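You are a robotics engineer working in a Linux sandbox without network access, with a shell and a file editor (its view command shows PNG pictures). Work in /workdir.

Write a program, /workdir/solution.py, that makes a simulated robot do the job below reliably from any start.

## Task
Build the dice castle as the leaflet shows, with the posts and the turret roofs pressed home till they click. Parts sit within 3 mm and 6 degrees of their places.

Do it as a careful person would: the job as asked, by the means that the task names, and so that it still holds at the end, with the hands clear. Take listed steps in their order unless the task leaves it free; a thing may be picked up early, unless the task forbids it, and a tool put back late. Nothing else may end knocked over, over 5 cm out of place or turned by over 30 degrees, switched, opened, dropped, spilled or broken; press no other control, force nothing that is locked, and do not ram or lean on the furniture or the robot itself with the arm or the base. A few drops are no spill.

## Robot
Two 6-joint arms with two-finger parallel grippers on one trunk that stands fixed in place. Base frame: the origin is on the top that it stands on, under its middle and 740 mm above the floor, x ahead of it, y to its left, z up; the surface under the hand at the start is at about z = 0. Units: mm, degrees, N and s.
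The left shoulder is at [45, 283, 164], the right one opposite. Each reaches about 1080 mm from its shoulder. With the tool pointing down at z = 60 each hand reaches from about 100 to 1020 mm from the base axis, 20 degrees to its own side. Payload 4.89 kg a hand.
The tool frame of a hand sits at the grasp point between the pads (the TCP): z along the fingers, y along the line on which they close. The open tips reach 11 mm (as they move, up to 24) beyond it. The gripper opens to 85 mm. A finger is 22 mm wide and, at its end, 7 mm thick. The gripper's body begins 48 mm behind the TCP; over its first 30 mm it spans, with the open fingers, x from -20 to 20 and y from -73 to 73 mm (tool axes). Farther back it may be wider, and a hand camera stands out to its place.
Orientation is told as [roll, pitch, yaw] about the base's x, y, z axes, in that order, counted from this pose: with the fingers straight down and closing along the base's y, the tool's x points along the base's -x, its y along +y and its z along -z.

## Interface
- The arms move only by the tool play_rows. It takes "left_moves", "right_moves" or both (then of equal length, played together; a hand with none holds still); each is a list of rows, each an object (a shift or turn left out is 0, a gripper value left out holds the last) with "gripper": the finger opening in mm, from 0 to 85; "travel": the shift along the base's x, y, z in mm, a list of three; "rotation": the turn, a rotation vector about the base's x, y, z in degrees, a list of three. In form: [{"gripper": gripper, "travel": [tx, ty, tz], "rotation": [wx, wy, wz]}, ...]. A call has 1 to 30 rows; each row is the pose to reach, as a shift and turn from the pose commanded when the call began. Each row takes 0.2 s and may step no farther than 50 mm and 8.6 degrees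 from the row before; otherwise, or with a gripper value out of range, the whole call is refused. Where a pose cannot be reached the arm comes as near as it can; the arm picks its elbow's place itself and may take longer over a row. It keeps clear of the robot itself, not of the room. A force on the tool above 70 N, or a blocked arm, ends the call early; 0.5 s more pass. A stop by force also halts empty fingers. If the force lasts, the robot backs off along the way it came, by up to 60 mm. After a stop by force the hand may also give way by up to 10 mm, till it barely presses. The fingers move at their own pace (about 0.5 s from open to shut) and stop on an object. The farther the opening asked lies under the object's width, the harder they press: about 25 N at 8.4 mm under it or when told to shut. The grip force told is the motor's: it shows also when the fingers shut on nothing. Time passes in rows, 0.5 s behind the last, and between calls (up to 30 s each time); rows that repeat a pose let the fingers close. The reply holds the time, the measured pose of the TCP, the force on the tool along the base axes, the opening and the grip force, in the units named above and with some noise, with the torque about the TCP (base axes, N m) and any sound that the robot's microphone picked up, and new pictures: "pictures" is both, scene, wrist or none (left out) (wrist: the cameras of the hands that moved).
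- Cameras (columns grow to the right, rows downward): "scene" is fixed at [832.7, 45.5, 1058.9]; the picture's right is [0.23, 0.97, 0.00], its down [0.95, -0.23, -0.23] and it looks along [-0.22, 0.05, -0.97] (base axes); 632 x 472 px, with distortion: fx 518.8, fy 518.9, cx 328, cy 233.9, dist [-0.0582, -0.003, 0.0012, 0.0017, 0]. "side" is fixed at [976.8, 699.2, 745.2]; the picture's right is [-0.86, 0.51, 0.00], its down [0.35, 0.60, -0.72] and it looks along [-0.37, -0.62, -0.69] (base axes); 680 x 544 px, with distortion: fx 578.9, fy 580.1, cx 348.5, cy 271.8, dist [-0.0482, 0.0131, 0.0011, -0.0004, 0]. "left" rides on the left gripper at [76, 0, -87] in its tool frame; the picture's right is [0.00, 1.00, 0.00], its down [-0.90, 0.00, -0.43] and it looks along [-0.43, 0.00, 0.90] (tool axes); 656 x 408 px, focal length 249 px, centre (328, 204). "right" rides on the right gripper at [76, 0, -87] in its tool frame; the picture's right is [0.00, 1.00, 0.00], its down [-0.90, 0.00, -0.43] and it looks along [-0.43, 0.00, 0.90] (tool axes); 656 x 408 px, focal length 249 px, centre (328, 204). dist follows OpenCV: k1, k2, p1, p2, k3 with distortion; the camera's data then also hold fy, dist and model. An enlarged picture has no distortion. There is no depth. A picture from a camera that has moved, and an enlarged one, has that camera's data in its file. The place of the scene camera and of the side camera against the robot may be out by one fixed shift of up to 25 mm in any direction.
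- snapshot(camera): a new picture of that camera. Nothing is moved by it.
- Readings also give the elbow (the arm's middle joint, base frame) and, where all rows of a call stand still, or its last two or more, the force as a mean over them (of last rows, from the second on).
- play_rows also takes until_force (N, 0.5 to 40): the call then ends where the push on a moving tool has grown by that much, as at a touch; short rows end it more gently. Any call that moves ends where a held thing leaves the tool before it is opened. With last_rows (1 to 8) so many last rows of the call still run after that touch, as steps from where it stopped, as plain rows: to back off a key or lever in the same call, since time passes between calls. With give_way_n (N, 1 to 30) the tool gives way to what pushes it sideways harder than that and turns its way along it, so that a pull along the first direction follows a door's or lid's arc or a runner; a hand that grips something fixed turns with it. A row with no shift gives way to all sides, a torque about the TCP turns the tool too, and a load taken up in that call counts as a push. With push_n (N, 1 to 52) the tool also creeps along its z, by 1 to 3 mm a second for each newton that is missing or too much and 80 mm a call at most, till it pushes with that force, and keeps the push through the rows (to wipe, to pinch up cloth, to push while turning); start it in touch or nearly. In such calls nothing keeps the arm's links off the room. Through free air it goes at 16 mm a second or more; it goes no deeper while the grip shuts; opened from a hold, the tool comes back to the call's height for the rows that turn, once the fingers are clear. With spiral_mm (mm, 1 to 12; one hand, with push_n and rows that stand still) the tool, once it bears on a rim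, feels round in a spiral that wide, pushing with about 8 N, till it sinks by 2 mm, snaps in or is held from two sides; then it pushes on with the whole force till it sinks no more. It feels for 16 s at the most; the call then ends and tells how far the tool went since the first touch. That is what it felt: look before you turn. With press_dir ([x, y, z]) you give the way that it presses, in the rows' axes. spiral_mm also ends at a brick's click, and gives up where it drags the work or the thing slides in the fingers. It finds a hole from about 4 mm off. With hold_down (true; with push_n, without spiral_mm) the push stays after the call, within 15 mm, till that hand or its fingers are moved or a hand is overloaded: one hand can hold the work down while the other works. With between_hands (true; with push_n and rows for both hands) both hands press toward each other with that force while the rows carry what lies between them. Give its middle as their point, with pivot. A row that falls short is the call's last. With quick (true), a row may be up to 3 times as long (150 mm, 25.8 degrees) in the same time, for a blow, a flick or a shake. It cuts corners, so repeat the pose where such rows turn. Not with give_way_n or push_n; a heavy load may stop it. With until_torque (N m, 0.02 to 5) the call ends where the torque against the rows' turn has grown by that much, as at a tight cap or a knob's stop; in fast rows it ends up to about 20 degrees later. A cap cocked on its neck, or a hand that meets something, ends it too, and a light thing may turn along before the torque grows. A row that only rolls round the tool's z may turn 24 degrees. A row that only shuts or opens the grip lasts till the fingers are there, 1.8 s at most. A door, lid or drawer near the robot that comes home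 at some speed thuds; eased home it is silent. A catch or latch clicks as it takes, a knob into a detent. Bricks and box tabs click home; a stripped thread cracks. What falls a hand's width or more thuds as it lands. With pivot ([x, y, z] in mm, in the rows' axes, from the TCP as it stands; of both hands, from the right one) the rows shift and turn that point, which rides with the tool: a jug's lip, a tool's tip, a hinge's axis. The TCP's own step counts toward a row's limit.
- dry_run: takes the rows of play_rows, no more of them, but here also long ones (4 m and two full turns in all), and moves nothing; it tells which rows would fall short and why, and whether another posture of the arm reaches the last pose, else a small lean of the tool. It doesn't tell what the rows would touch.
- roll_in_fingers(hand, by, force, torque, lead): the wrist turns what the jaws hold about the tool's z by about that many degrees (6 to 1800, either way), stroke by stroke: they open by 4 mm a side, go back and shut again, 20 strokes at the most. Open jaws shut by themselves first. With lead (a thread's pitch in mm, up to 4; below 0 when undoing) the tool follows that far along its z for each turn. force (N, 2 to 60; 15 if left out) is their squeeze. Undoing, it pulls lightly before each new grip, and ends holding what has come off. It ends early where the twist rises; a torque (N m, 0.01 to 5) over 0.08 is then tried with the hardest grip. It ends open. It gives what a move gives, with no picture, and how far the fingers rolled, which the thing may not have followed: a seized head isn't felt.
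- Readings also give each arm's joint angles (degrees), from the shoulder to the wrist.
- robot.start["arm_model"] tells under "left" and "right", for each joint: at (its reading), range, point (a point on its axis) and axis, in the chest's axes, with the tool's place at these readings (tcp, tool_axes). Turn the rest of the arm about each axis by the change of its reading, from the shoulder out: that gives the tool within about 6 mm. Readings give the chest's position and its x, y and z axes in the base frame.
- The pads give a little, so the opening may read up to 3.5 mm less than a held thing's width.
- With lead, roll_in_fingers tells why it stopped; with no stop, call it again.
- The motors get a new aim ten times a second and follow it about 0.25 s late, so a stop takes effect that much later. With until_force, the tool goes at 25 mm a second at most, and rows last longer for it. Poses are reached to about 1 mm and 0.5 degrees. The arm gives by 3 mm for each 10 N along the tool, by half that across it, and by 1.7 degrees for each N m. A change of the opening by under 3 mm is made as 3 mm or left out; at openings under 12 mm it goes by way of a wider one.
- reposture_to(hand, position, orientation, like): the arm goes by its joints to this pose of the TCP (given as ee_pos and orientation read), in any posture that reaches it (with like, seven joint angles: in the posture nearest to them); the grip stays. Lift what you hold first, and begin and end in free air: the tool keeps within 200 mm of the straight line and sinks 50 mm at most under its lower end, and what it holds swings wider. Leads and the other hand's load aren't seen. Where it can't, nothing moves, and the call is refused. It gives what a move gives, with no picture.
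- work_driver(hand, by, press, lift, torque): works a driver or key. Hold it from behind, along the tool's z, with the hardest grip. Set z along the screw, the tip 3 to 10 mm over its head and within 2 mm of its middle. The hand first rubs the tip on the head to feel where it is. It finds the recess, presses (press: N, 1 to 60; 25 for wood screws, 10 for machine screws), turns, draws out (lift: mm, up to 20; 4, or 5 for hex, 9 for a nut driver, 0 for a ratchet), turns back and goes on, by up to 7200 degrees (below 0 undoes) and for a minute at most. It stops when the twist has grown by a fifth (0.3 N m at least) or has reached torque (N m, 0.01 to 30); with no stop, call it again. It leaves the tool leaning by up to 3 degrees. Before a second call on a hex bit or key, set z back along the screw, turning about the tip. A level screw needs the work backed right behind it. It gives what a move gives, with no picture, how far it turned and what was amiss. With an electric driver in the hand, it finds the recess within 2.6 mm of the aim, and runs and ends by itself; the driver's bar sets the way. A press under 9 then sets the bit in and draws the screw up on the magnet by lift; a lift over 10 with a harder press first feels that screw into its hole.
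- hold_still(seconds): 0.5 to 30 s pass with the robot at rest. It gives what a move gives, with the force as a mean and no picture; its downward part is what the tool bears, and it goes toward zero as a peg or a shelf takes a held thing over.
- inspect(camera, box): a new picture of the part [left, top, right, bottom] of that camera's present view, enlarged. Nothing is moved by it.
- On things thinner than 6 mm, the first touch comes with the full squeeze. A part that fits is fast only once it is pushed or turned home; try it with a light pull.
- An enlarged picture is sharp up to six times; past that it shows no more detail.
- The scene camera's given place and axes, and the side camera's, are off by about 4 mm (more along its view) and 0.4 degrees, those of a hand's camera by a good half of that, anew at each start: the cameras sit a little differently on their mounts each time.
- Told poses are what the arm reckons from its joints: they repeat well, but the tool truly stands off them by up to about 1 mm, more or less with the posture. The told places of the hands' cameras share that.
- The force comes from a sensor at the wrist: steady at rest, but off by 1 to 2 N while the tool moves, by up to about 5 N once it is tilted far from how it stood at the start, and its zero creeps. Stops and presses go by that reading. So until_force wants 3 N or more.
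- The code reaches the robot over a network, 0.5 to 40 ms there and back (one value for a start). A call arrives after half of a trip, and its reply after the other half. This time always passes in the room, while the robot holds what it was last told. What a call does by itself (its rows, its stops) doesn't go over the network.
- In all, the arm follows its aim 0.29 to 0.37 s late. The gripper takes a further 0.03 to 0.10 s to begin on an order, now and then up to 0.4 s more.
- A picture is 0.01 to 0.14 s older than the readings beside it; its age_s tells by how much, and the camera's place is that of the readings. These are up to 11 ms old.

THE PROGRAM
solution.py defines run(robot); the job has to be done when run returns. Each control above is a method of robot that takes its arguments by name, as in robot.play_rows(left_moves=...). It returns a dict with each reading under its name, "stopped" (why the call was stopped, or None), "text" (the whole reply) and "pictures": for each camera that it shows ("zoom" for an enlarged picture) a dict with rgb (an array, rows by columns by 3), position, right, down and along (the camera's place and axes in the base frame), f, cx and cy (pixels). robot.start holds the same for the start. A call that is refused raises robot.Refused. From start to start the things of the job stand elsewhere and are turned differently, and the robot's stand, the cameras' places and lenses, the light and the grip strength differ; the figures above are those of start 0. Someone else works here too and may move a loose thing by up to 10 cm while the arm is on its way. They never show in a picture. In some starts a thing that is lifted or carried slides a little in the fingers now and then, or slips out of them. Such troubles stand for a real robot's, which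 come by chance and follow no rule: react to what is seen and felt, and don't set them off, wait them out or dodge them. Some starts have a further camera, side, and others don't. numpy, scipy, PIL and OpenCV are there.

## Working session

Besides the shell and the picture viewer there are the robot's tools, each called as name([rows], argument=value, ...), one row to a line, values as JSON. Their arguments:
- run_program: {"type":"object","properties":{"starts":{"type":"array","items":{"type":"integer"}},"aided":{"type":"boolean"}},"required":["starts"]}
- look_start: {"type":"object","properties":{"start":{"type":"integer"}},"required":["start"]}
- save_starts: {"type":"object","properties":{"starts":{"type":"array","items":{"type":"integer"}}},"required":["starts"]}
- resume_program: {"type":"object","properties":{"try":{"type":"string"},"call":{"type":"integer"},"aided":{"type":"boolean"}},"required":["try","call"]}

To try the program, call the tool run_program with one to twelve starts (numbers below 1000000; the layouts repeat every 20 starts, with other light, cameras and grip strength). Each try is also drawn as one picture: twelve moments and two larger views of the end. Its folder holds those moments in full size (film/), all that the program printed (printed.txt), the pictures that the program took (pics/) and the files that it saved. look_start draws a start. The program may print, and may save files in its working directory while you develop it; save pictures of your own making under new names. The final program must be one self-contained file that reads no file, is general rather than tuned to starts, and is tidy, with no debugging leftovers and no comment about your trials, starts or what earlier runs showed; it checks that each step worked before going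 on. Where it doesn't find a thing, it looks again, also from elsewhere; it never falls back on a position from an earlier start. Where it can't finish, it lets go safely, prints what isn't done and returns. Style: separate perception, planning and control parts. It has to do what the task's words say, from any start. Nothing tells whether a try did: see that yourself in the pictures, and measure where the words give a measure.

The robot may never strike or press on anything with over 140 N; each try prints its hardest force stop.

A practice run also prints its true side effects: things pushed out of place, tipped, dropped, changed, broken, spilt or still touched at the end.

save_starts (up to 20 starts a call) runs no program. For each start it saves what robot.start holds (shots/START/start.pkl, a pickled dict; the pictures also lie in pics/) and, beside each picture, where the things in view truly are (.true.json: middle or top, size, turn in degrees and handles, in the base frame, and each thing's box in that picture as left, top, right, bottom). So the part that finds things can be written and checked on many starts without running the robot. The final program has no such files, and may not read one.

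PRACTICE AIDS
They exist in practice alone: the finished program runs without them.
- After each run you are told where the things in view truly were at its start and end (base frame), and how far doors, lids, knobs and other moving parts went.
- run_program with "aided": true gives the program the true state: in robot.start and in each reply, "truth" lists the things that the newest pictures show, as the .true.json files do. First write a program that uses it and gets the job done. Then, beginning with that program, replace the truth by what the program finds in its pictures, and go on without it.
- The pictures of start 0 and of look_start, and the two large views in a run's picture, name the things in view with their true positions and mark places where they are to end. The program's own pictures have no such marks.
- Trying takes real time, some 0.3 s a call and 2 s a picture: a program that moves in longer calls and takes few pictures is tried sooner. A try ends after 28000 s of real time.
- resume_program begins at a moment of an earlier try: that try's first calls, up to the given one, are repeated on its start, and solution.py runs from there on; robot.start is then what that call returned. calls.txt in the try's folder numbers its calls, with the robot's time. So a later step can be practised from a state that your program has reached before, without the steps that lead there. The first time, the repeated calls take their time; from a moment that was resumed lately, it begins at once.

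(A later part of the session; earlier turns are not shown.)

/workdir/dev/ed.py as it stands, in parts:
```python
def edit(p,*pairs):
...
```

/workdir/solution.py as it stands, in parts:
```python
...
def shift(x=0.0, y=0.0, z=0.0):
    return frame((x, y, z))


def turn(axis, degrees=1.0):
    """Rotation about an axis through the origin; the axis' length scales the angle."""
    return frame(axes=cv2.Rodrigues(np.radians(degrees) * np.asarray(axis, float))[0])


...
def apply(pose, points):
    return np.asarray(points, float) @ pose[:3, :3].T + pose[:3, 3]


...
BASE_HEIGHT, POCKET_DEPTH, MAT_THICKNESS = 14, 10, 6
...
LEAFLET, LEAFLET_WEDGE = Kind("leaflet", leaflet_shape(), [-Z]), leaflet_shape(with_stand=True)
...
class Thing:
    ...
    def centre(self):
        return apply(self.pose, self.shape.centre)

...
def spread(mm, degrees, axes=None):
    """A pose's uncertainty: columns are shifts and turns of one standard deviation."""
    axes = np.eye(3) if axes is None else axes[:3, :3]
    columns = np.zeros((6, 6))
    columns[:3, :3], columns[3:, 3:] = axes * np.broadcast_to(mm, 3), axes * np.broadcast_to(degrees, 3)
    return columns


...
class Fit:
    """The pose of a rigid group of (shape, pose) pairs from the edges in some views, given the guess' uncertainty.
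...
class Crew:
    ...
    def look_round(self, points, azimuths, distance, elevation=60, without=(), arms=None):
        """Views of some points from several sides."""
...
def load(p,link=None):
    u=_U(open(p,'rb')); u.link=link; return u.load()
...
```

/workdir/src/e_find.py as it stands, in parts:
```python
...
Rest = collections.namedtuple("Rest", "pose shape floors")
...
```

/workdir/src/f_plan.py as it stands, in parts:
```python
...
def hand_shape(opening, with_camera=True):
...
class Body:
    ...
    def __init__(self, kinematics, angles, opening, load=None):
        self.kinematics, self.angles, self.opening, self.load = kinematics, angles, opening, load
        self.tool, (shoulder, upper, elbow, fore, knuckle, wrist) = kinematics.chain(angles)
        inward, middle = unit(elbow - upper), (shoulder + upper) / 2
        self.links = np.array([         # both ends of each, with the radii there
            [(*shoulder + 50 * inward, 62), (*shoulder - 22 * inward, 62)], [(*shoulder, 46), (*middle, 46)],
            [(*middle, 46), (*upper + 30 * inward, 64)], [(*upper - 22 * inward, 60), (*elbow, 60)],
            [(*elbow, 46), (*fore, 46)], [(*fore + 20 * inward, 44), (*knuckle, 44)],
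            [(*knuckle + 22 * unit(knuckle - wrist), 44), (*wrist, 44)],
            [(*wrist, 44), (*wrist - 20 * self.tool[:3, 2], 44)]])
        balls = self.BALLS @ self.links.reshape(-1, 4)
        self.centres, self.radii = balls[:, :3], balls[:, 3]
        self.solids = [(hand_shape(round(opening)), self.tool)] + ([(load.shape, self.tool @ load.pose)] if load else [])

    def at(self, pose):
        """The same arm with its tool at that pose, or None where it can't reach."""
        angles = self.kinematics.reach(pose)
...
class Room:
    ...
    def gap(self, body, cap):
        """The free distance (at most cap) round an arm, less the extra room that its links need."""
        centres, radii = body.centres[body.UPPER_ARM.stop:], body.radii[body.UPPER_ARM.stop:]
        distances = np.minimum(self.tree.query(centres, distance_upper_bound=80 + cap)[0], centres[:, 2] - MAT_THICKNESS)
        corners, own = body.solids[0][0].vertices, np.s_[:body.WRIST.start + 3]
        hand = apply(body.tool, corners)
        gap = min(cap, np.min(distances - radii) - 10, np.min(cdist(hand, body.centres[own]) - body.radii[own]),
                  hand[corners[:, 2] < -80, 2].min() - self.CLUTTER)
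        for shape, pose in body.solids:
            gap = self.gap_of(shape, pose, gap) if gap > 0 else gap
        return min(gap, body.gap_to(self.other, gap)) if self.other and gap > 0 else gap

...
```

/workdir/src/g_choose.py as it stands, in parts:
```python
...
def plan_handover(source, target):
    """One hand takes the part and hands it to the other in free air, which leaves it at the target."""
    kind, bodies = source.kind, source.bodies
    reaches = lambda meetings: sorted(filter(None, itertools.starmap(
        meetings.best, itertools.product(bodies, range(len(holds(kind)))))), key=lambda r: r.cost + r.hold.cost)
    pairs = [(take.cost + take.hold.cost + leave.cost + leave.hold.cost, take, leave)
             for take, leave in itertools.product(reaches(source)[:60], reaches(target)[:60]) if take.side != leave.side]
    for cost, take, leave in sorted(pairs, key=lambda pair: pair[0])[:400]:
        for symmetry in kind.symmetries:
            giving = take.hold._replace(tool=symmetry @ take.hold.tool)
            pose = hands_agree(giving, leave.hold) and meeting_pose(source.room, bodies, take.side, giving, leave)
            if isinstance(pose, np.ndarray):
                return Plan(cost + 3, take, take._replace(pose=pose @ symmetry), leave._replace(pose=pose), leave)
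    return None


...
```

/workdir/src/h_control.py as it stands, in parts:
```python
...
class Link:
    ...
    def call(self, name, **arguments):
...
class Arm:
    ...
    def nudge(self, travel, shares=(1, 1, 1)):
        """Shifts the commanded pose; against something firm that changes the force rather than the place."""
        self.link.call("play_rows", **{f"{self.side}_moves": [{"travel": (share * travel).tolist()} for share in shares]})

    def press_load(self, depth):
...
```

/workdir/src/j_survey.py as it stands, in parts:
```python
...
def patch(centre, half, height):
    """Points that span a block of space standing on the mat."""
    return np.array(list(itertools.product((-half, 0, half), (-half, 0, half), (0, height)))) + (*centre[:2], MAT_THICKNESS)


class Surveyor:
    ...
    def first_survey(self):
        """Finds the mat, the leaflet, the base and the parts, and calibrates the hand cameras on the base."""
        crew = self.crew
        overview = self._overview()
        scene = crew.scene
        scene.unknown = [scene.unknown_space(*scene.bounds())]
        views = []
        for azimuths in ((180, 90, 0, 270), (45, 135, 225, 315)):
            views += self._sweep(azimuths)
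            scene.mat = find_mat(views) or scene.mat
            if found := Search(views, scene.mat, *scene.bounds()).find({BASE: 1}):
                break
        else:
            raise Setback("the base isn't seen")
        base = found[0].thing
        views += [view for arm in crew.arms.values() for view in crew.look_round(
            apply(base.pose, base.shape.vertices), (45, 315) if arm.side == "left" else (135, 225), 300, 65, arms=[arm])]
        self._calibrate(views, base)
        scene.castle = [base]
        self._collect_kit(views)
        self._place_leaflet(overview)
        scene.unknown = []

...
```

```bash
cd /workdir; cat src/d_fit.py
```

```text
# ======================================================================================
# Perception: pictures, and fitting a shape to their edges
# ======================================================================================

# Each paint from lit to shaded, as log(red/green), log(blue/green) and log brightness against the mat's colour,
# with how far a colour may stray from that line.
PAINTS = {
    "mat": ([(0.10, 0.06, 0.4), (0.0, 0.03, 0.0), (-0.4, 0.0, -0.9)], 0.10),
    "wood": ([(0.69, 0.01, 0.9), (0.81, -0.20, 0.25), (0.93, -0.38, -0.3)], 0.045),
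    "pale": ([(0.52, 0.26, 1.0), (0.61, 0.12, 0.55), (0.66, 0.05, -0.1)], 0.055),
    "grey": ([(0.53, 0.35, 0.4), (0.54, 0.34, -0.4)], 0.06),
    "dark": ([(0.55, 0.33, -0.5), (0.58, 0.28, -2.2)], 0.17),
    "brown": ([(0.88, -0.03, 0.15), (1.10, -0.30, -0.6), (1.30, -0.60, -1.5)], 0.07),
    "orange": ([(1.08, -0.35, 0.4), (1.27, -1.0, -0.25), (1.5, -1.6, -0.9)], 0.11),
    "yellow": ([(0.66, -0.6, 0.65), (0.72, -1.25, 0.0), (0.8, -1.7, -0.7)], 0.13),
    "red": ([(1.6, 0.05, -0.1), (2.2, 0.07, -0.8), (2.5, 0.0, -1.6)], 0.16),
    "felt": ([(1.1, 0.26, 0.1), (1.95, 0.36, -1.1)], 0.08),
    "blue": ([(0.1, 0.72, 0.2), (-0.9, 1.1, -1.0)], 0.18),
}
LOOKS_LIKE = {"pale": {"pale": 1, "wood": 0.42, "grey": 0.3}, "paper": {"pale": 1, "grey": 1},
              "grey": {"grey": 1, "dark": 1}, "brown": {"brown": 1, "red": 0.6, "orange": 0.3}}


def log_colours(rgb):
    return np.log(rgb.astype(np.float32) + 4)


def mat_colour(pictures):
    """The mat's colour as a camera shows it, which tells that camera's gain and colour cast."""
    colours = np.vstack([log_colours(picture["rgb"][::3, ::3]).reshape(-1, 3) for picture in pictures])
    green = (colours[:, 1] > colours[:, 0] + 0.3) & (colours[:, 1] > colours[:, 2] + 0.08) & (colours[:, 1] > 3.6)
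    return np.median(colours[green], axis=0) if green.sum() > 300 else np.log([72, 125, 95])


class Palette:
    """A table from colours to the chance that they show each paint."""

    LOW, STEP, COUNT = np.array([-1.4, -2.0, -2.6]), np.array([0.03, 0.03, 0.12]), (150, 120, 34)
    SCALE = np.array([1, 1, 0.35])      # brightness varies more than hue

    def __init__(self):
        grid = np.float32((self.LOW + np.indices(self.COUNT, np.int16).reshape(3, -1).T * self.STEP) * self.SCALE)
        chances = {}
        for name, (line, stray) in PAINTS.items():
            line, miss = np.float32(np.array(line) * self.SCALE), np.inf
            for a, b in zip(line, line[1:]):
                nearest = a + np.clip((grid - a) @ (b - a) / np.sum((b - a) ** 2), 0, 1)[:, None] * (b - a)
                miss = np.minimum(miss, np.sum((grid - nearest) ** 2, axis=1))
            chances[name] = (1 + miss / (6 * stray ** 2)) ** -4 / stray
        total = sum(chances.values()) + 0.01
        self.tables = {name: np.float16(sum(share * chances[paint] for paint, share in shares.items()) / total)
                       for name, shares in ({name: {name: 1} for name in PAINTS} | LOOKS_LIKE).items()}

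    def entries(self, rgb, mat):
        colours = cv2.GaussianBlur(log_colours(rgb), (0, 0), 0.6) - np.float32(mat)
        features = colours @ np.float32([[1, 0, 1 / 3], [-1, -1, 1 / 3], [0, 1, 1 / 3]])
        index = np.rint((features - self.LOW) / self.STEP).astype(int)
        return np.int32(np.ravel_multi_index(tuple(np.moveaxis(index, -1, 0)), self.COUNT, mode="clip"))


PALETTE = Palette()


def covered(points, eye, screens):
    """Which points some (shape, pose) pairs hide from the eye."""
    hidden = np.zeros(len(points), bool)
    for shape, pose in screens:
        back = inverse(pose)
        hidden[~hidden] = shape.hides(apply(back, points[~hidden]), apply(back, eye))
    return hidden


class View:
    """A picture with its camera's pose, the mat's colour in it, and the solid things known to stand in its way."""

    def __init__(self, picture, camera, mat, screens=()):
        self.rgb, self.camera, self.mat, self.screens = picture["rgb"], camera, mat, list(screens)
        self.focal = picture["f"]
        self.middle = np.array([picture["cx"], picture["cy"]]) - 0.5
        self.size = np.array(self.rgb.shape[1::-1])
        self._slopes = {}

    def project(self, points):
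        local = apply(inverse(self.camera), points)
        return self.middle + self.focal * local[..., :2] / np.maximum(local[..., 2:], 1.0)

    def ray(self, pixels):
        flat = (np.asarray(pixels, float) - self.middle) / self.focal
        return unit(np.concatenate([flat, np.ones_like(flat[..., :1])], axis=-1) @ self.camera[:3, :3].T)

    def on_level(self, pixels, z):
        rays = self.ray(pixels)
        return self.camera[:3, 3] + rays * (z - self.camera[2, 3]) / np.minimum(rays[..., 2:], -1e-3)

    def contains(self, pixels, border=0):
        return np.all((pixels >= border) & (pixels <= self.size - 1 - border), axis=-1)

    def screened(self, points, others=()):
        """Which points the hands or the given (shape, pose) pairs cover."""
        return covered(points, self.camera[:3, 3], [*self.screens, *others])

    def slopes(self, blur):
        """Colour gradients along x and y at a scale, and the level of their noise."""
        if blur not in self._slopes:
            image = cv2.GaussianBlur(np.log(self.rgb.astype(np.float32) + 25), (0, 0), blur)
            dx, dy = (cv2.Sobel(image, cv2.CV_32F, i, 1 - i, scale=blur / 8) for i in (1, 0))
            self._slopes[blur] = dx, dy, float(np.median(np.linalg.norm(dx[::4, ::4], axis=2))) + 0.002
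        return self._slopes[blur]

    def entries(self):
        return PALETTE.entries(self.rgb, self.mat)

    def paint(self, name, where=np.s_[:]):
        """How well the pixels (or those at an index) match a paint, from 0 to 1."""
        return np.float32(PALETTE.tables[name][self.entries[where]])

    def outline(self, solid, pose):
        """The corners, in pixels, of the outline of as much of a solid as lies before the camera."""
        points = apply(pose, solid.vertices)
        ahead = lambda points: apply(inverse(self.camera), points)[:, 2] > 10
        if not ahead(points).all():
            points = apply(pose, np.linspace(*np.array(solid.edges).transpose(1, 0, 2)[:2], 8)).reshape(-1, 3)
            points = points[ahead(points)]
        return cv2.convexHull(np.float32(self.project(points)))[:, 0] if len(points) > 2 else np.zeros((0, 2))

    def open_pixels(self):
        """1 where no screen covers the picture, else 0."""
        mask = np.ones(self.rgb.shape[:2], np.uint8)
        for outline in (self.outline(solid, pose) for shape, pose in self.screens for solid in shape.solids):
            if len(outline):
                cv2.fillConvexPoly(mask, np.int32(outline), 0)
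        return mask

    def homography(self, corner, cell):
        """From the cells of a level grid with that corner to pixels."""
        lens = np.array([[self.focal, 0, self.middle[0]], [0, self.focal, self.middle[1]], [0, 0, 1]])
        return lens @ inverse(self.camera)[:3] @ np.column_stack([(cell, 0, 0, 0), (0, cell, 0, 0), (*corner, 1)])


def sample(image, pixels):
    pixels = np.asarray(pixels, np.float32)
    grid = pixels.reshape(len(pixels), -1, 2)
    values = cv2.remap(image, grid[..., 0], grid[..., 1], cv2.INTER_LINEAR, borderMode=cv2.BORDER_REPLICATE)
    return values.reshape(pixels.shape[:-1] + image.shape[2:])


def spread(mm, degrees, axes=None):
    """A pose's uncertainty: columns are shifts and turns of one standard deviation."""
    axes = np.eye(3) if axes is None else axes[:3, :3]
    columns = np.zeros((6, 6))
    columns[:3, :3], columns[3:, 3:] = axes * np.broadcast_to(mm, 3), axes * np.broadcast_to(degrees, 3)
    return columns


def nudged(pose, twist, pivot):
    return shift(*(pivot + twist[:3])) @ turn(twist[3:]) @ shift(*-pivot) @ pose


class EdgeMatches:
    """The visible edge points of a posed shape in a view, each with the picture's edges near it."""

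    CANDIDATES = 4

    def __init__(self, shape, pose, view, others, most):
        self.view, edges = view, shape.edges
        eye = apply(inverse(pose), view.camera[:3, 3])
        sight = eye - edges.point
        faces = np.sum(sight * edges.left, axis=1), np.sum(sight * edges.right, axis=1)
        wanted = np.where(edges.rounded, faces[0] * faces[1] <= 0, np.maximum(*faces) > 0)
        wanted &= np.abs(np.sum(unit(sight) * edges.along, axis=1)) < 0.97
        wanted &= view.contains(view.project(apply(pose, edges.point)), 3)
        index = np.flatnonzero(wanted)
        index = index[::len(index) // (2 * most) + 1]
        index = index[~shape.hides(edges.point[index], eye)]
        index = index[~view.screened(apply(pose, edges.point[index]), others)]
        self.count, self.local, self.paints = len(index), edges.point[index], edges.paint[index]
        self.points = apply(pose, self.local)
        self.pixels = view.project(self.points)
        step = lambda directions: view.project(self.points + 0.1 * directions @ pose[:3, :3].T) - self.pixels
        self.normals = unit(step(edges.along[index]))[:, ::-1] * (1, -1)
        self.normals *= np.where(np.sum(step(edges.inward[index]) * self.normals, axis=1) > 0, 1, -1)[:, None]
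        # How many pixels a point moves across its edge for a millimetre along each base axis.
        self.pull = np.stack([np.sum((view.project(self.points + 0.01 * axis) - self.pixels) * self.normals, axis=1)
                              for axis in (X, Y, Z)], axis=1) * 100

    def jacobian(self, pivot):
        return np.hstack([self.pull, np.radians(np.cross(self.points - pivot, self.pull))])

    def search(self, reach):
        """Finds the edges within reach (pixels) that have the part's paint on their inner side."""
        self.blur = blur = 1 if reach <= 16 else 2 if reach <= 36 else 4
        offsets = np.arange(-int(reach / blur) - 1, int(reach / blur) + 2) * float(blur)
        pixels = self.pixels[:, None] + offsets[:, None] * self.normals[:, None]
        dx, dy, noise = self.view.slopes(blur)
        dx, dy, (nx, ny) = sample(dx, pixels), sample(dy, pixels), self.normals.T[:, :, None, None]
        across, along = np.linalg.norm(dx * nx + dy * ny, axis=2), np.linalg.norm(dx * ny - dy * nx, axis=2)
        before, here, after = across[:, :-2], across[:, 1:-1], across[:, 2:]
        is_edge = (here > before) & (here >= after) & (here > 2.5 * noise) & (here > 1.8 * along[:, 1:-1])
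        strength = np.where(is_edge & self.view.contains(pixels[:, 1:-1], 1), here / (here + 6 * noise), 0)
        inner = pixels[:, 1:-1] + (1.5 + 1.5 * blur) * self.normals[:, None]
        inner = np.clip(np.rint(inner), 0, self.view.size - 1).astype(int)
        for name in set(self.paints):
            rows = self.paints == name
            strength[rows] *= 0.2 + 0.8 * self.view.paint(name, (inner[rows, :, 1], inner[rows, :, 0]))
        place = offsets[1:-1] + blur * (before - after) / np.minimum(2 * (before - 2 * here + after), -1e-9)
        best = np.argsort(-strength, axis=1)[:, :self.CANDIDATES]
        self.strength = np.take_along_axis(strength, best, 1)
        self.offsets = np.where(self.strength > 0, np.take_along_axis(place, best, 1), 1e3)


class Fit:
    """The pose of a rigid group of (shape, pose) pairs from the edges in some views, given the guess' uncertainty.

    pose is that of the first; support is the share of the visible edges that the pictures confirm.
    """

    STAGES = (1.0, 0.3, 0.08, 0.0)
    INDEPENDENT = 30        # the edge points of a view count as this many separate measurements

    def __init__(self, group, uncertainty, views, others=(), stages=STAGES, most=350, pivot=None):
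        group = [tuple(member) for member in group]
        self.pose, self.motion = group[0][1], np.eye(4)
        self.support = self.quality = self.surprise = 0.0
        self.covariance = uncertainty @ uncertainty.T
        pivot = apply(self.pose, group[0][0].centre) if pivot is None else pivot
        state, dice = np.zeros(6), np.random.default_rng(0)
        for scale in stages:
            moved = [(shape, self.motion @ pose) for shape, pose in group]
            found = [[EdgeMatches(shape, pose, view, [*moved[:i], *moved[i + 1:], *others], most)
                      for i, (shape, pose) in enumerate(moved)] for view in views]
            self.matches, weights = [], []
            for in_view in found:
                count = sum(matches.count for matches in in_view)
                self.matches += [matches for matches in in_view if matches.count and count >= 8]
                weights += [self.INDEPENDENT / max(count, 100)] * (count if count >= 8 else 0)
            if not self.matches:
                return
            slopes = [matches.jacobian(apply(self.motion, pivot)) @ uncertainty for matches in self.matches]
            for matches, slope in zip(self.matches, slopes):
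                matches.search(np.clip(2.5 * scale * np.percentile(np.linalg.norm(slope, axis=1), 80), 5, 90))
            self._slope, self._weight = np.vstack(slopes), np.array(weights)
            self._offsets = np.vstack([matches.offsets for matches in self.matches])
            self._strength = np.vstack([matches.strength for matches in self.matches])
            self._blur = np.concatenate([np.full(matches.count, matches.blur) for matches in self.matches])
            steps = [self._descend(start, state) for start in self._starts(scale, state, dice)]
            step = max(steps, key=lambda step: self._merit(step[None], state, 1.0)[0])
            state = state + step
            self.motion = nudged(np.eye(4), uncertainty @ state, pivot)
            self.pose = self.motion @ group[0][1]
        self.residuals, self.weights = self._nearest(step, 1.0)
        self.support = float(np.mean((np.abs(self.residuals) < 1.6) & (self.weights > 0.04)))
        self.quality = float(np.mean(self.weights))
        self.covariance = uncertainty @ np.linalg.inv(self._normal_matrix(self.weights)) @ uncertainty.T
        self.surprise = float(np.linalg.norm(state))

    def _starts(self, scale, state, dice):
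        """The standing pose and the most promising of many random ones near it."""
        starts = np.zeros((1, 6))
        if scale > 0:
            tries = dice.normal(size=(900, 6)) * scale * dice.uniform(0.4, 1.4, (900, 1))
            for keep in (30, 5):
                tries = tries[np.argsort(-self._merit(tries, state, 2.5, stride=3))[:keep]]
                if keep > 5:
                    tries = np.repeat(tries, 20, axis=0) + dice.normal(size=(20 * keep, 6)) * scale * 0.25
            starts = np.vstack([starts, tries])
        return starts

    def _merit(self, steps, state, width, stride=1):
        rows = slice(None, None, stride)
        moved = (steps @ self._slope[rows].T).astype(np.float32)
        miss = (self._offsets[rows].astype(np.float32) - moved[..., None]) / (width * self._blur[rows, None])
        hit = np.max(self._strength[rows] / (1 + miss * miss), axis=2)
        return 6 * stride * hit @ self._weight[rows] - 0.5 * np.sum((state + steps) ** 2, axis=1)

    def _nearest(self, step, width):
        miss = self._offsets - (self._slope @ step)[:, None]
        weights = self._strength / (1 + (miss / (width * self._blur[:, None])) ** 2) ** 2
        rows, best = np.arange(len(miss)), np.argmax(weights, axis=1)
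        return miss[rows, best], weights[rows, best]

    def _normal_matrix(self, weights):
        return np.eye(6) + self._slope.T @ (self._slope * (weights * self._weight * 4 / self._blur ** 2)[:, None])

    def _descend(self, step, state):
        for width in (3, 2.5, 2, 1.5, 1.2, 1, 1, 1):
            miss, weights = self._nearest(step, width)
            push = self._slope.T @ (weights * self._weight * 4 / self._blur ** 2 * miss) - (state + step)
            step = step + np.linalg.solve(self._normal_matrix(weights), push)
        return step
```

```bash
cd /workdir; cat src/e_find.py; awk 'length>120{print FILENAME":"FNR": "length}' src/*.py
```

```text
# ======================================================================================
# Perception: finding things anywhere on the table
# ======================================================================================

def paint_layers(views, masks, name, corner, cell, counts, fewest=2):
    """For a block of cells (z, y, x): how well the views whose masks show a cell agree that it has this paint."""
    sums = np.zeros((*counts, 2), np.float32)
    for view, mask in zip(views, masks):
        image = np.dstack([np.log(view.paint(name) + 0.2) * mask, mask])
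        for level, layer in enumerate(sums):
            layer += cv2.warpPerspective(image, view.homography(corner + Z * level * cell, cell), counts[:0:-1],
                                         flags=cv2.INTER_LINEAR | cv2.WARP_INVERSE_MAP)
    agreement = np.exp(sums[..., 0] / np.maximum(sums[..., 1], 1e-3)) - 0.2
    return np.where(sums[..., 1] > fewest - 0.5, agreement, np.float32(0.25))


class Mat(collections.namedtuple("Mat", "pose half")):
    """The mat's middle and axes (y along its longer side), and half its size."""

    def height(self, points, border=5):
        """The height of what lies under points: the mat, taken a border wider, or the table."""
        return MAT_THICKNESS * np.all(np.abs(apply(inverse(self.pose), points)[..., :2]) < self.half + border, axis=-1)

    def spot(self, x, y, z=0.0):
        """A point given in shares of the half size from the middle, and a height above the mat."""
        return apply(self.pose, (*(self.half * (x, y)), z))


def find_mat(views):
    """The mat, or None if it isn't seen."""
    corner, cell = np.array([100, -900, MAT_THICKNESS]), 3
    seen = np.any([paint_layers([view], [view.open_pixels], "mat", corner, cell, (1, 600, 350), 1)[0] > 0.6
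                   for view in views], axis=0)
    labels, count = ndimage.label(ndimage.binary_closing(ndimage.binary_opening(seen, iterations=4), iterations=6))
    if count == 0:
        return None
    rows, columns = np.nonzero(labels == np.argmax(np.bincount(labels.ravel())[1:]) + 1)
    middle, size, angle = cv2.minAreaRect(np.float32(np.column_stack([columns, rows]) * cell + corner[:2]))
    if size[0] > size[1]:
        size, angle = size[::-1], angle + 90
    return Mat(shift(*middle, MAT_THICKNESS) @ turn(Z, (angle + 90) % 180 - 90), np.array(size) / 2)


def find_leaflet(view):
    """The pose of the leaflet, whose board leans back toward the robot; None if it isn't seen well."""
    across, up = np.meshgrid(np.linspace(-0.5, 0.5, 10), np.linspace(0, 1, 8))
    rim = (np.abs(across) == 0.5) | (up % 1 == 0)
    inside = on_leaflet(across.ravel() * (LEAFLET_WIDTH - 24), up.ravel() * (LEAFLET_LENGTH - 24) + 12)
    outside = on_leaflet(across[rim] * (LEAFLET_WIDTH + 50), up[rim] * (LEAFLET_LENGTH + 50) - 25)
    image = (cv2.blur(view.paint("paper"), (5, 5)) - 0.4) * view.open_pixels

    def merits(places):
        axes = Rotation.from_euler("z", places[:, 2:], degrees=True).as_matrix()
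        pixels = [view.project(np.einsum("nij,pj->npi", axes, points) + places[:, None] * (1, 1, 0))
                  for points in (inside, outside)]
        return np.subtract(*(np.sum(sample(image, spots) * view.contains(spots), axis=1) for spots in pixels))

    dice, fits = np.random.default_rng(0), []
    for heading in (-40, -20, 0, 20, 40):
        places = dice.uniform((200, -400, heading - 10), (600, 500, heading + 10), (2000, 3))
        for size in (25, 12, 6, 3):
            places = np.repeat(places[np.argsort(-merits(places))[:10]], 40, axis=0)
            places += dice.normal(size=places.shape) * size * (1, 1, 0.25)
        x, y, heading = places[np.argmax(merits(places))]
        fits.append(Fit([(LEAFLET.shape, shift(x, y) @ turn(Z, heading))], spread((12, 12, 3), (0.2, 0.2, 2.5)), [view]))
    best = max(fits, key=lambda fit: fit.support ** 2 * sum(matches.count for matches in fit.matches))
    return levelled(best.pose, 0) if best.support > 0.7 else None


@functools.lru_cache(maxsize=None)
def probes(shape, gap):
    """Points that should show each of a shape's paints, and points around it that should not: (paint, points, weight)."""
    dice = np.random.default_rng(0)
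    groups = []
    for paint in sorted({solid.paint for solid in shape.solids}):
        skin = Shape([solid for solid in shape.solids if solid.paint == paint], skin_step=shape.skin_step).skin
        groups.append((paint, dice.permutation(skin)[:60], np.sqrt(len(skin))))
    total = sum(weight for _, _, weight in groups)
    around = dice.uniform(shape.low - 2 * gap, shape.high + 2 * gap, (4000, 3))
    around = around[np.abs(shape.depth(around) - 1.3 * gap) < 0.4 * gap][:60]
    main = max(groups, key=lambda group: group[2])[0]
    return [(paint, points, weight / total) for paint, points, weight in groups] + [(main, around, -0.6)]


class Sighting:
    """A thing that may be there (with its holder, if it stands in one), and the pixels for and against it."""

    def __init__(self, thing, shape, views, fit=None):
        self.thing, self.shape = thing, shape
        self.quality, self.support = (fit.quality, fit.support) if fit else (1.0, 0.0)
        self.stands = shape is not thing.shape
        self.patches = []
        for view in views:
            outlines = [view.outline(solid, thing.pose) for solid in shape.solids]
            corners = np.vstack(outlines)
            low = np.clip(corners.min(axis=0, initial=1e4), 0, view.size).astype(int)
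            high = np.clip(corners.max(axis=0, initial=0) + 2, low, view.size).astype(int)
            window = np.s_[low[1]:high[1], low[0]:high[0]]
            masks = collections.defaultdict(lambda: np.zeros((high - low)[::-1], np.uint8))
            for solid, outline in zip(shape.solids, outlines):
                if len(outline) and np.all(high > low):
                    cv2.fillConvexPoly(masks[solid.paint], np.int32(16 * (outline - low)), 1, shift=4)
            votes = [np.where(mask, view.paint(paint, window) - 0.4, -1) for paint, mask in masks.items()]
            votes = np.max(votes, axis=0) if votes else np.zeros((high - low)[::-1])
            self.patches.append((window, votes > -1, np.where(votes > -1, votes, 0)))

    def weigh(self, unexplained):
        """Sums up the evidence in pixels that nothing else explains; returns it per pixel covered."""
        gain = area = 0.0
        for (window, covers, votes), mask in zip(self.patches, unexplained):
            gain += np.sum(votes * mask[window])
            area += np.sum(covers * (0.3 + 0.7 * mask[window]))
        self.worth = gain * self.quality
        return gain / max(area, 50)

    def claim(self, unexplained):
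        for (window, _, votes), mask in zip(self.patches, unexplained):
            mask[window][votes > 0] = 0


# A way to lie: the turn, the shape (with its holder, if it stands in one), and the heights of its lowest point.
Rest = collections.namedtuple("Rest", "pose shape floors")


def usual_rests(kind):
    is_on_mat = lambda shape: shape is not kind.shape or kind in (BASE, STAND)
    return [Rest(pose, shape, (MAT_THICKNESS,) * 2 if is_on_mat(shape) else (0, MAT_THICKNESS))
            for pose, shape in kind.rests]


def laid_out_rests(kind):
    """Things that only fall over by mishap stand in their holders."""
    return usual_rests(kind)[-1:] if kind.is_slender else usual_rests(kind)


def odd_rests(kind):
    """A thing that has dropped may also lie on top of others, or lean on them in any way."""
    downs = [bearing(azimuth, elevation) for elevation in range(-90, 91, 18)
             for azimuth in np.arange(0, 360 / kind.turns, 18 / max(np.cos(np.radians(elevation)), 0.01))]
    raised = [Rest(pose, shape, (low, low + 10)) for pose, shape in kind.rests if shape is kind.shape for low in (6, 16)]
    return usual_rests(kind) + raised + [Rest(align(down, -Z), kind.shape, (0, 12)) for down in downs]


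class Search:
    """Finds things by their paints in a block of space that several views show, then by their edges."""

    def __init__(self, views, mat, low, high, known=(), cell=3.0):
        self.views, self.mat, self.known, self.cell = views, mat, list(known), cell
        self.corner, self.far_corner = np.array(low, float), np.array(high, float)
        self.counts = tuple(int(count) for count in ((np.array(high) - low) / cell + 1)[::-1])
        self.volumes, self.masks = {}, [view.open_pixels.copy() for view in views]
        for thing in self.known:
            Sighting(thing, thing.shape, views).claim(self.masks)

    def volume(self, paint):
        if paint not in self.volumes:
            self.volumes[paint] = paint_layers(self.views, self.masks, paint, self.corner, self.cell, self.counts)
            for thing in self.known:
                self._erase(thing, self.volumes[paint])
        return self.volumes[paint]

    def _erase(self, thing, volume):
        corners = self._cells(apply(thing.pose, thing.shape.vertices))
        low = np.clip(corners.min(axis=0) - 2, 0, self.counts).astype(int)
        high = np.clip(corners.max(axis=0) + 3, 0, self.counts).astype(int)
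        for level in range(low[0], high[0]):
            cells = np.mgrid[level:level + 1, low[1]:high[1], low[2]:high[2]].reshape(3, -1).T
            points = apply(inverse(thing.pose), self.corner + cells[:, ::-1] * self.cell)
            volume[tuple(cells[thing.shape.depth(points) < 2.5].T)] = 0

    def _cells(self, points):
        return ((points - self.corner) / self.cell)[..., ::-1]

    def scores(self, shape, poses):
        total = 0
        for paint, points, weight in probes(shape, 2 * self.cell):
            cells = self._cells(np.einsum("nij,pj->npi", poses[:, :3, :3], points) + poses[:, None, :3, 3])
            values = ndimage.map_coordinates(self.volume(paint), np.moveaxis(cells, -1, 0), order=1)
            total = total + weight * values.mean(axis=1)
        return total

    def _guesses(self, kind, rests):
        """(score, pose, rest) where the paints match best, for each way that the thing may rest."""
        guesses = []
        for rest in rests:
            span = 360 / kind.turns if abs(rest.pose[2, 2]) > 0.99 else 360
            corners = apply(rest.pose, rest.shape.vertices)
            steps = max(1, int(np.radians(span) * np.ptp(corners[:, :2], axis=0).max() / (4 * self.cell)))
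            for heading in np.arange(steps) * span / steps:
                pose = shift(z=np.mean(rest.floors) - corners[:, 2].min()) @ turn(Z, heading) @ rest.pose
                places = self._best_places(kind.shape, pose, rest.floors[0] > 0)
                if len(places):
                    poses = np.array([shift(*place) @ pose for place in places])
                    guesses += [(score, pose, rest) for score, pose in zip(self.scores(kind.shape, poses), poses)]
        return sorted(guesses, key=lambda guess: -guess[0])

    def _best_places(self, shape, pose, on_mat):
        levels, rows, columns = self.counts
        total = np.zeros((rows, columns), np.float32)
        for paint, points, weight in probes(shape, 2 * self.cell):
            cells = np.rint((apply(pose, points[:30]) - Z * self.corner[2]) / self.cell).astype(int)
            for x, y, z in cells[(cells[:, 2] >= 0) & (cells[:, 2] < levels)]:
                part = self.volume(paint)[z, max(y, 0):rows + min(y, 0), max(x, 0):columns + min(x, 0)]
                top, left = max(-y, 0), max(-x, 0)
                total[top:top + part.shape[0], left:left + part.shape[1]] += np.float32(weight / len(cells)) * part
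        peaks = np.argwhere((total > 0.15) & (total == cv2.dilate(total, np.ones((7, 7)))))
        peaks = peaks[np.argsort(-total[tuple(peaks.T)])]
        places = self.corner + np.column_stack([peaks[:, ::-1], np.zeros(len(peaks))]) * self.cell
        centres = places + apply(pose, shape.centre)
        margins = np.minimum(centres - self.corner, self.far_corner - centres)[:, :2].min(axis=1)
        return places[(margins > 0.7 * min(shape.radius, 50)) & (self.mat.height(centres) >= on_mat)][:10, :2]

    def _climb(self, kind, pose, rest):
        """Improves a pose by random trials that keep it at its rest's height."""
        dice, stands = np.random.default_rng(0), rest.shape is not kind.shape
        freedom = np.array([1, 1, 0, 0.1, 0.1, 1] if stands else [1, 1, 0.5, 0.5, 0.5, 1])
        for size in self.cell * np.array([1, 0.8, 0.6, 0.4]):
            steps = dice.normal(size=(60, 6)) * size * freedom
            steps[0] = 0
            poses = np.tile(pose, (len(steps), 1, 1))
            poses[:, :3, :3] = Rotation.from_rotvec(steps[:, 3:] / kind.shape.radius).as_matrix() @ pose[:3, :3]
            poses[:, :3, 3] = apply(pose, kind.shape.centre) + steps[:, :3] - poses[:, :3, :3] @ kind.shape.centre
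            if not stands:
                lowest = (poses[:, 2, :3] @ kind.shape.vertices.T).min(axis=1) + poses[:, 2, 3]
                poses[:, 2, 3] += np.clip(lowest, *rest.floors) - lowest
            pose = poses[np.argmax(self.scores(kind.shape, poses))]
        return pose

    def _places(self, kind, rests, count):
        """For each of the most promising places, some unlike guesses (pose, rest) for each way to rest."""
        places = []
        for score, pose, rest in self._guesses(kind, rests)[:3000]:
            centre = apply(pose, kind.shape.centre)
            near = [place for place in places if np.hypot(*(place[0] - centre)[:2]) < min(kind.shape.radius, 30)]
            if not near and len(places) < count and (not places or score > 0.35 * places[0][1]):
                places.append((centre, score, [(pose, rest)]))
            elif near and score > 0.5 * near[0][1] and len(near[0][2]) < 50:
                rivals = [other for other, other_rest in near[0][2] if other_rest is rest]
                if len(rivals) < 4 and not any(alike(kind, pose, other, 1000, 35) for other in rivals):
                    near[0][2].append((pose, rest))
        return [guesses for _, _, guesses in places]

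    def _sightings(self, kind, guesses):
        """Fits those guesses at a place whose outlines agree best with the views."""
        rough = [Sighting(Thing(kind, self._climb(kind, pose, rest)), rest.shape, self.views) for pose, rest in guesses]
        rough = sorted((guess for guess in rough if guess.weigh(self.masks) > 0), key=lambda guess: -guess.worth)
        for guess in rough[:8]:
            if guess.worth > 0.5 * rough[0].worth:
                pose, per_mm = guess.thing.pose, np.degrees(1 / guess.shape.radius)
                rounds = [((3, 3, 0.6), (1.2, 1.2, 4 * per_mm))] if guess.stands else [
                    ((4.5, 4.5, 2), np.array([1.5, 1.5, 6]) * per_mm), (2, 2.5 * per_mm)]
                for mm, degrees in rounds:
                    fit = Fit([(guess.shape, pose)], spread(mm, degrees), self.views, self.known, (1, 0.3, 0), most=60)
                    pose = fit.pose
                if fit.support > 0.35:
                    yield Sighting(Thing(kind, pose), guess.shape, self.views, fit)

    def find(self, wanted, rests_of=usual_rests):
        """Sightings of up to so many things of each kind: those that explain most of what the views show."""
        pool, unexplained = [], [mask.copy() for mask in self.masks]
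        for kind in wanted:
            similar = sum(count for other, count in wanted.items() if other.paint == kind.paint)
            for guesses in self._places(kind, rests_of(kind), similar + 4):
                pool += self._sightings(kind, guesses)
        places = []
        while pool := sorted((one for one in pool if one.weigh(unexplained) * one.support > 0.06),
                             key=lambda one: one.worth):
            best = pool[-1]
            best.claim(unexplained)
            rivals = [one for one in pool if overlap(best.thing, one.thing)]
            places.append({one.thing.kind: one for one in rivals})
            pool = [one for one in pool if one not in rivals]
        # Parts that look alike are told apart best all together, since it is known how many there are of each.
        kinds = list(collections.Counter(wanted).elements())
        worth = np.array([[place[kind].worth if kind in place else 0 for place in places] for kind in kinds])
        return [places[j][kinds[i]] for i, j in zip(*linear_sum_assignment(worth, maximize=True)) if worth[i, j] > 0]

    def find_one(self, kind):
        """A thing resting in a usual way, if that explains the views well, else in any way; or None."""
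        found = self.find({kind: 1})
        if not found or found[0].support < 0.7:
            found = self.find({kind: 1}, odd_rests)
        return found[0] if found else None


def is_end_for_end(pose, views, others):
    """Whether close views show a post's foot where its pin is thought to be."""
    body, foot, pin, *ribs = POST.shape.solids
    ends, shaft = Shape([foot, pin]), (Shape([body, *ribs]), pose)
    as_thought, flipped = (Fit([(ends, guess)], spread(0.4, 0.2), views, [shaft, *others], (1, 0))
                           for guess in (pose, pose @ POST_FLIP))
    return flipped.support > as_thought.support + 0.1


def overlap(a, b):
    """Whether two sightings claim the same space."""
    if np.linalg.norm(a.centre - b.centre) > a.shape.radius + b.shape.radius:
        return False
    return any(np.mean(one.shape.depth(apply(inverse(one.pose) @ two.pose, two.shape.skin[::5])) < 2.5) > 0.2
               for one, two in ((a, b), (b, a)))


def alike(kind, a, b, mm, degrees):
    """Whether two poses put a thing of this kind in about the same place, seen through its symmetries."""
    centres = apply(a, kind.shape.centre), apply(b, kind.shape.centre)
    return np.linalg.norm(centres[0] - centres[1]) < mm and gap_between(nearest_twin(kind, a, b), b)[1] < degrees


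def nearest_twin(kind, pose, other):
    """Of the poses that look the same as this one, the one that is turned least from the other."""
    return max((pose @ symmetry for symmetry in kind.symmetries), key=lambda twin: np.sum(twin[:3, :3] * other[:3, :3]))


def twist_between(start, end, pivot):
    motion = end @ inverse(start)
    return np.concatenate([apply(motion, pivot) - pivot, turn_between(start, end)])


def levelled(pose, height):
    """A standing thing's pose, set upright at that height."""
    return shift(*pose[:2, 3], height) @ frame(axes=(align(pose[:3, 2], Z) @ pose)[:3, :3])


def calibrate(views, thing, mounts):
    """Refines the hand cameras' mounts, and the pose of a thing on the mat, so that all views of it agree."""
    seen = []
    for view in views:
        fit = Fit([thing], spread(4, 1.2), [view])
        if fit.support > 0.5:
            noise = fit.covariance + spread(0.3, 0.05) ** 2
            seen.append((view, inverse(view.camera) @ fit.pose, np.linalg.inv(np.linalg.cholesky(noise))))
    standing = levelled(thing.pose, MAT_THICKNESS - thing.shape.low[2])
    scales = np.array([(20, 20, 0.5, 0.1, 0.1, 5)] + [(2.5, 2.5, 2.5, 0.3, 0.3, 0.3)] * len(mounts))

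    def corrected(values):
        steps = values.reshape(-1, 6) * scales
        return (nudged(standing, steps[0], thing.centre),
                {side: mounts[side] @ nudged(np.eye(4), step, np.zeros(3)) for side, step in zip(mounts, steps[1:])})

    def misses(values):
        pose, cameras = corrected(values)
        return np.concatenate([values] + [
            weight @ twist_between(pose, view.tool @ cameras[view.side] @ local, thing.centre)
            for view, local, weight in seen])

    return corrected(least_squares(misses, np.zeros(scales.size), loss="soft_l1", f_scale=2).x)
src/e_find.py:67: 121
src/e_find.py:74: 122
src/e_find.py:142: 121
src/f_plan.py:125: 121
src/f_plan.py:187: 121
src/g_choose.py:201: 121
src/h_control.py:166: 122
src/j_survey.py:9: 124
src/j_survey.py:36: 121
```

```bash
cd /workdir; cat > /tmp/e.py <<'EOF'
exec(open('/workdir/dev/ed.py').read())
edit('e_find.py',
('''        fits.append(Fit([(LEAFLET.shape, shift(x, y) @ turn(Z, heading))], spread((12, 12, 3), (0.2, 0.2, 2.5)), [view]))
''','''        guess = shift(x, y) @ turn(Z, heading)
        fits.append(Fit([(LEAFLET.shape, guess)], spread((12, 12, 3), (0.2, 0.2, 2.5)), [view]))
'''),
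('"""Points that should show each of a shape\'s paints, and points around it that should not: (paint, points, weight)."""',
 '"""Points that should show each of a shape\'s paints, and points round it that don\'t: (paint, points, weight)."""'),
('''    raised = [Rest(pose, shape, (low, low + 10)) for pose, shape in kind.rests if shape is kind.shape for low in (6, 16)]
''','''    raised = [Rest(pose, shape, floors) for pose, shape in kind.rests if shape is kind.shape
              for floors in ((6, 16), (16, 26))]
'''))
edit('f_plan.py',
('''        self.solids = [(hand_shape(round(opening)), self.tool)] + ([(load.shape, self.tool @ load.pose)] if load else [])
''','''        self.solids = [(hand_shape(round(opening)), self.tool)]
        if load:
            self.solids.append((load.shape, self.tool @ load.pose))
'''),
('''        distances = np.minimum(self.tree.query(centres, distance_upper_bound=80 + cap)[0], centres[:, 2] - MAT_THICKNESS)
''','''        distances = self.tree.query(centres, distance_upper_bound=80 + cap)[0]
        distances = np.minimum(distances, centres[:, 2] - MAT_THICKNESS)
'''))
edit('g_choose.py',
('''    pairs = [(take.cost + take.hold.cost + leave.cost + leave.hold.cost, take, leave)
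             for take, leave in itertools.product(reaches(source)[:60], reaches(target)[:60]) if take.side != leave.side]
''','''    pairs = [(take.cost + take.hold.cost + leave.cost + leave.hold.cost, take, leave)
             for take, leave in itertools.product(reaches(source)[:60], reaches(target)[:60])
             if take.side != leave.side]
'''))
edit('h_control.py',
('''        self.link.call("play_rows", **{f"{self.side}_moves": [{"travel": (share * travel).tolist()} for share in shares]})
''','''        rows = [{"travel": (share * travel).tolist()} for share in shares]
        self.link.call("play_rows", **{f"{self.side}_moves": rows})
'''))
edit('j_survey.py',
('''    return np.array(list(itertools.product((-half, 0, half), (-half, 0, half), (0, height)))) + (*centre[:2], MAT_THICKNESS)
''','''    across = (-half, 0, half)
    return np.array(list(itertools.product(across, across, (0, height)))) + (*centre[:2], MAT_THICKNESS)
'''),
('''        views += [view for arm in crew.arms.values() for view in crew.look_round(
            apply(base.pose, base.shape.vertices), (45, 315) if arm.side == "left" else (135, 225), 300, 65, arms=[arm])]
''','''        for side, azimuths in (("left", (45, 315)), ("right", (135, 225))):
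            views += crew.look_round(apply(base.pose, base.shape.vertices), azimuths, 300, 65, arms=[crew.arms[side]])
'''))
EOF
python3 /tmp/e.py; awk 'length>120{print FILENAME":"FNR": "length}' src/*.py; sh dev/mk.sh dev/trace.py dev/r2.py; python3 -c "import ast;ast.parse(open('solution.py').read())"
```

```text
(no output)
```

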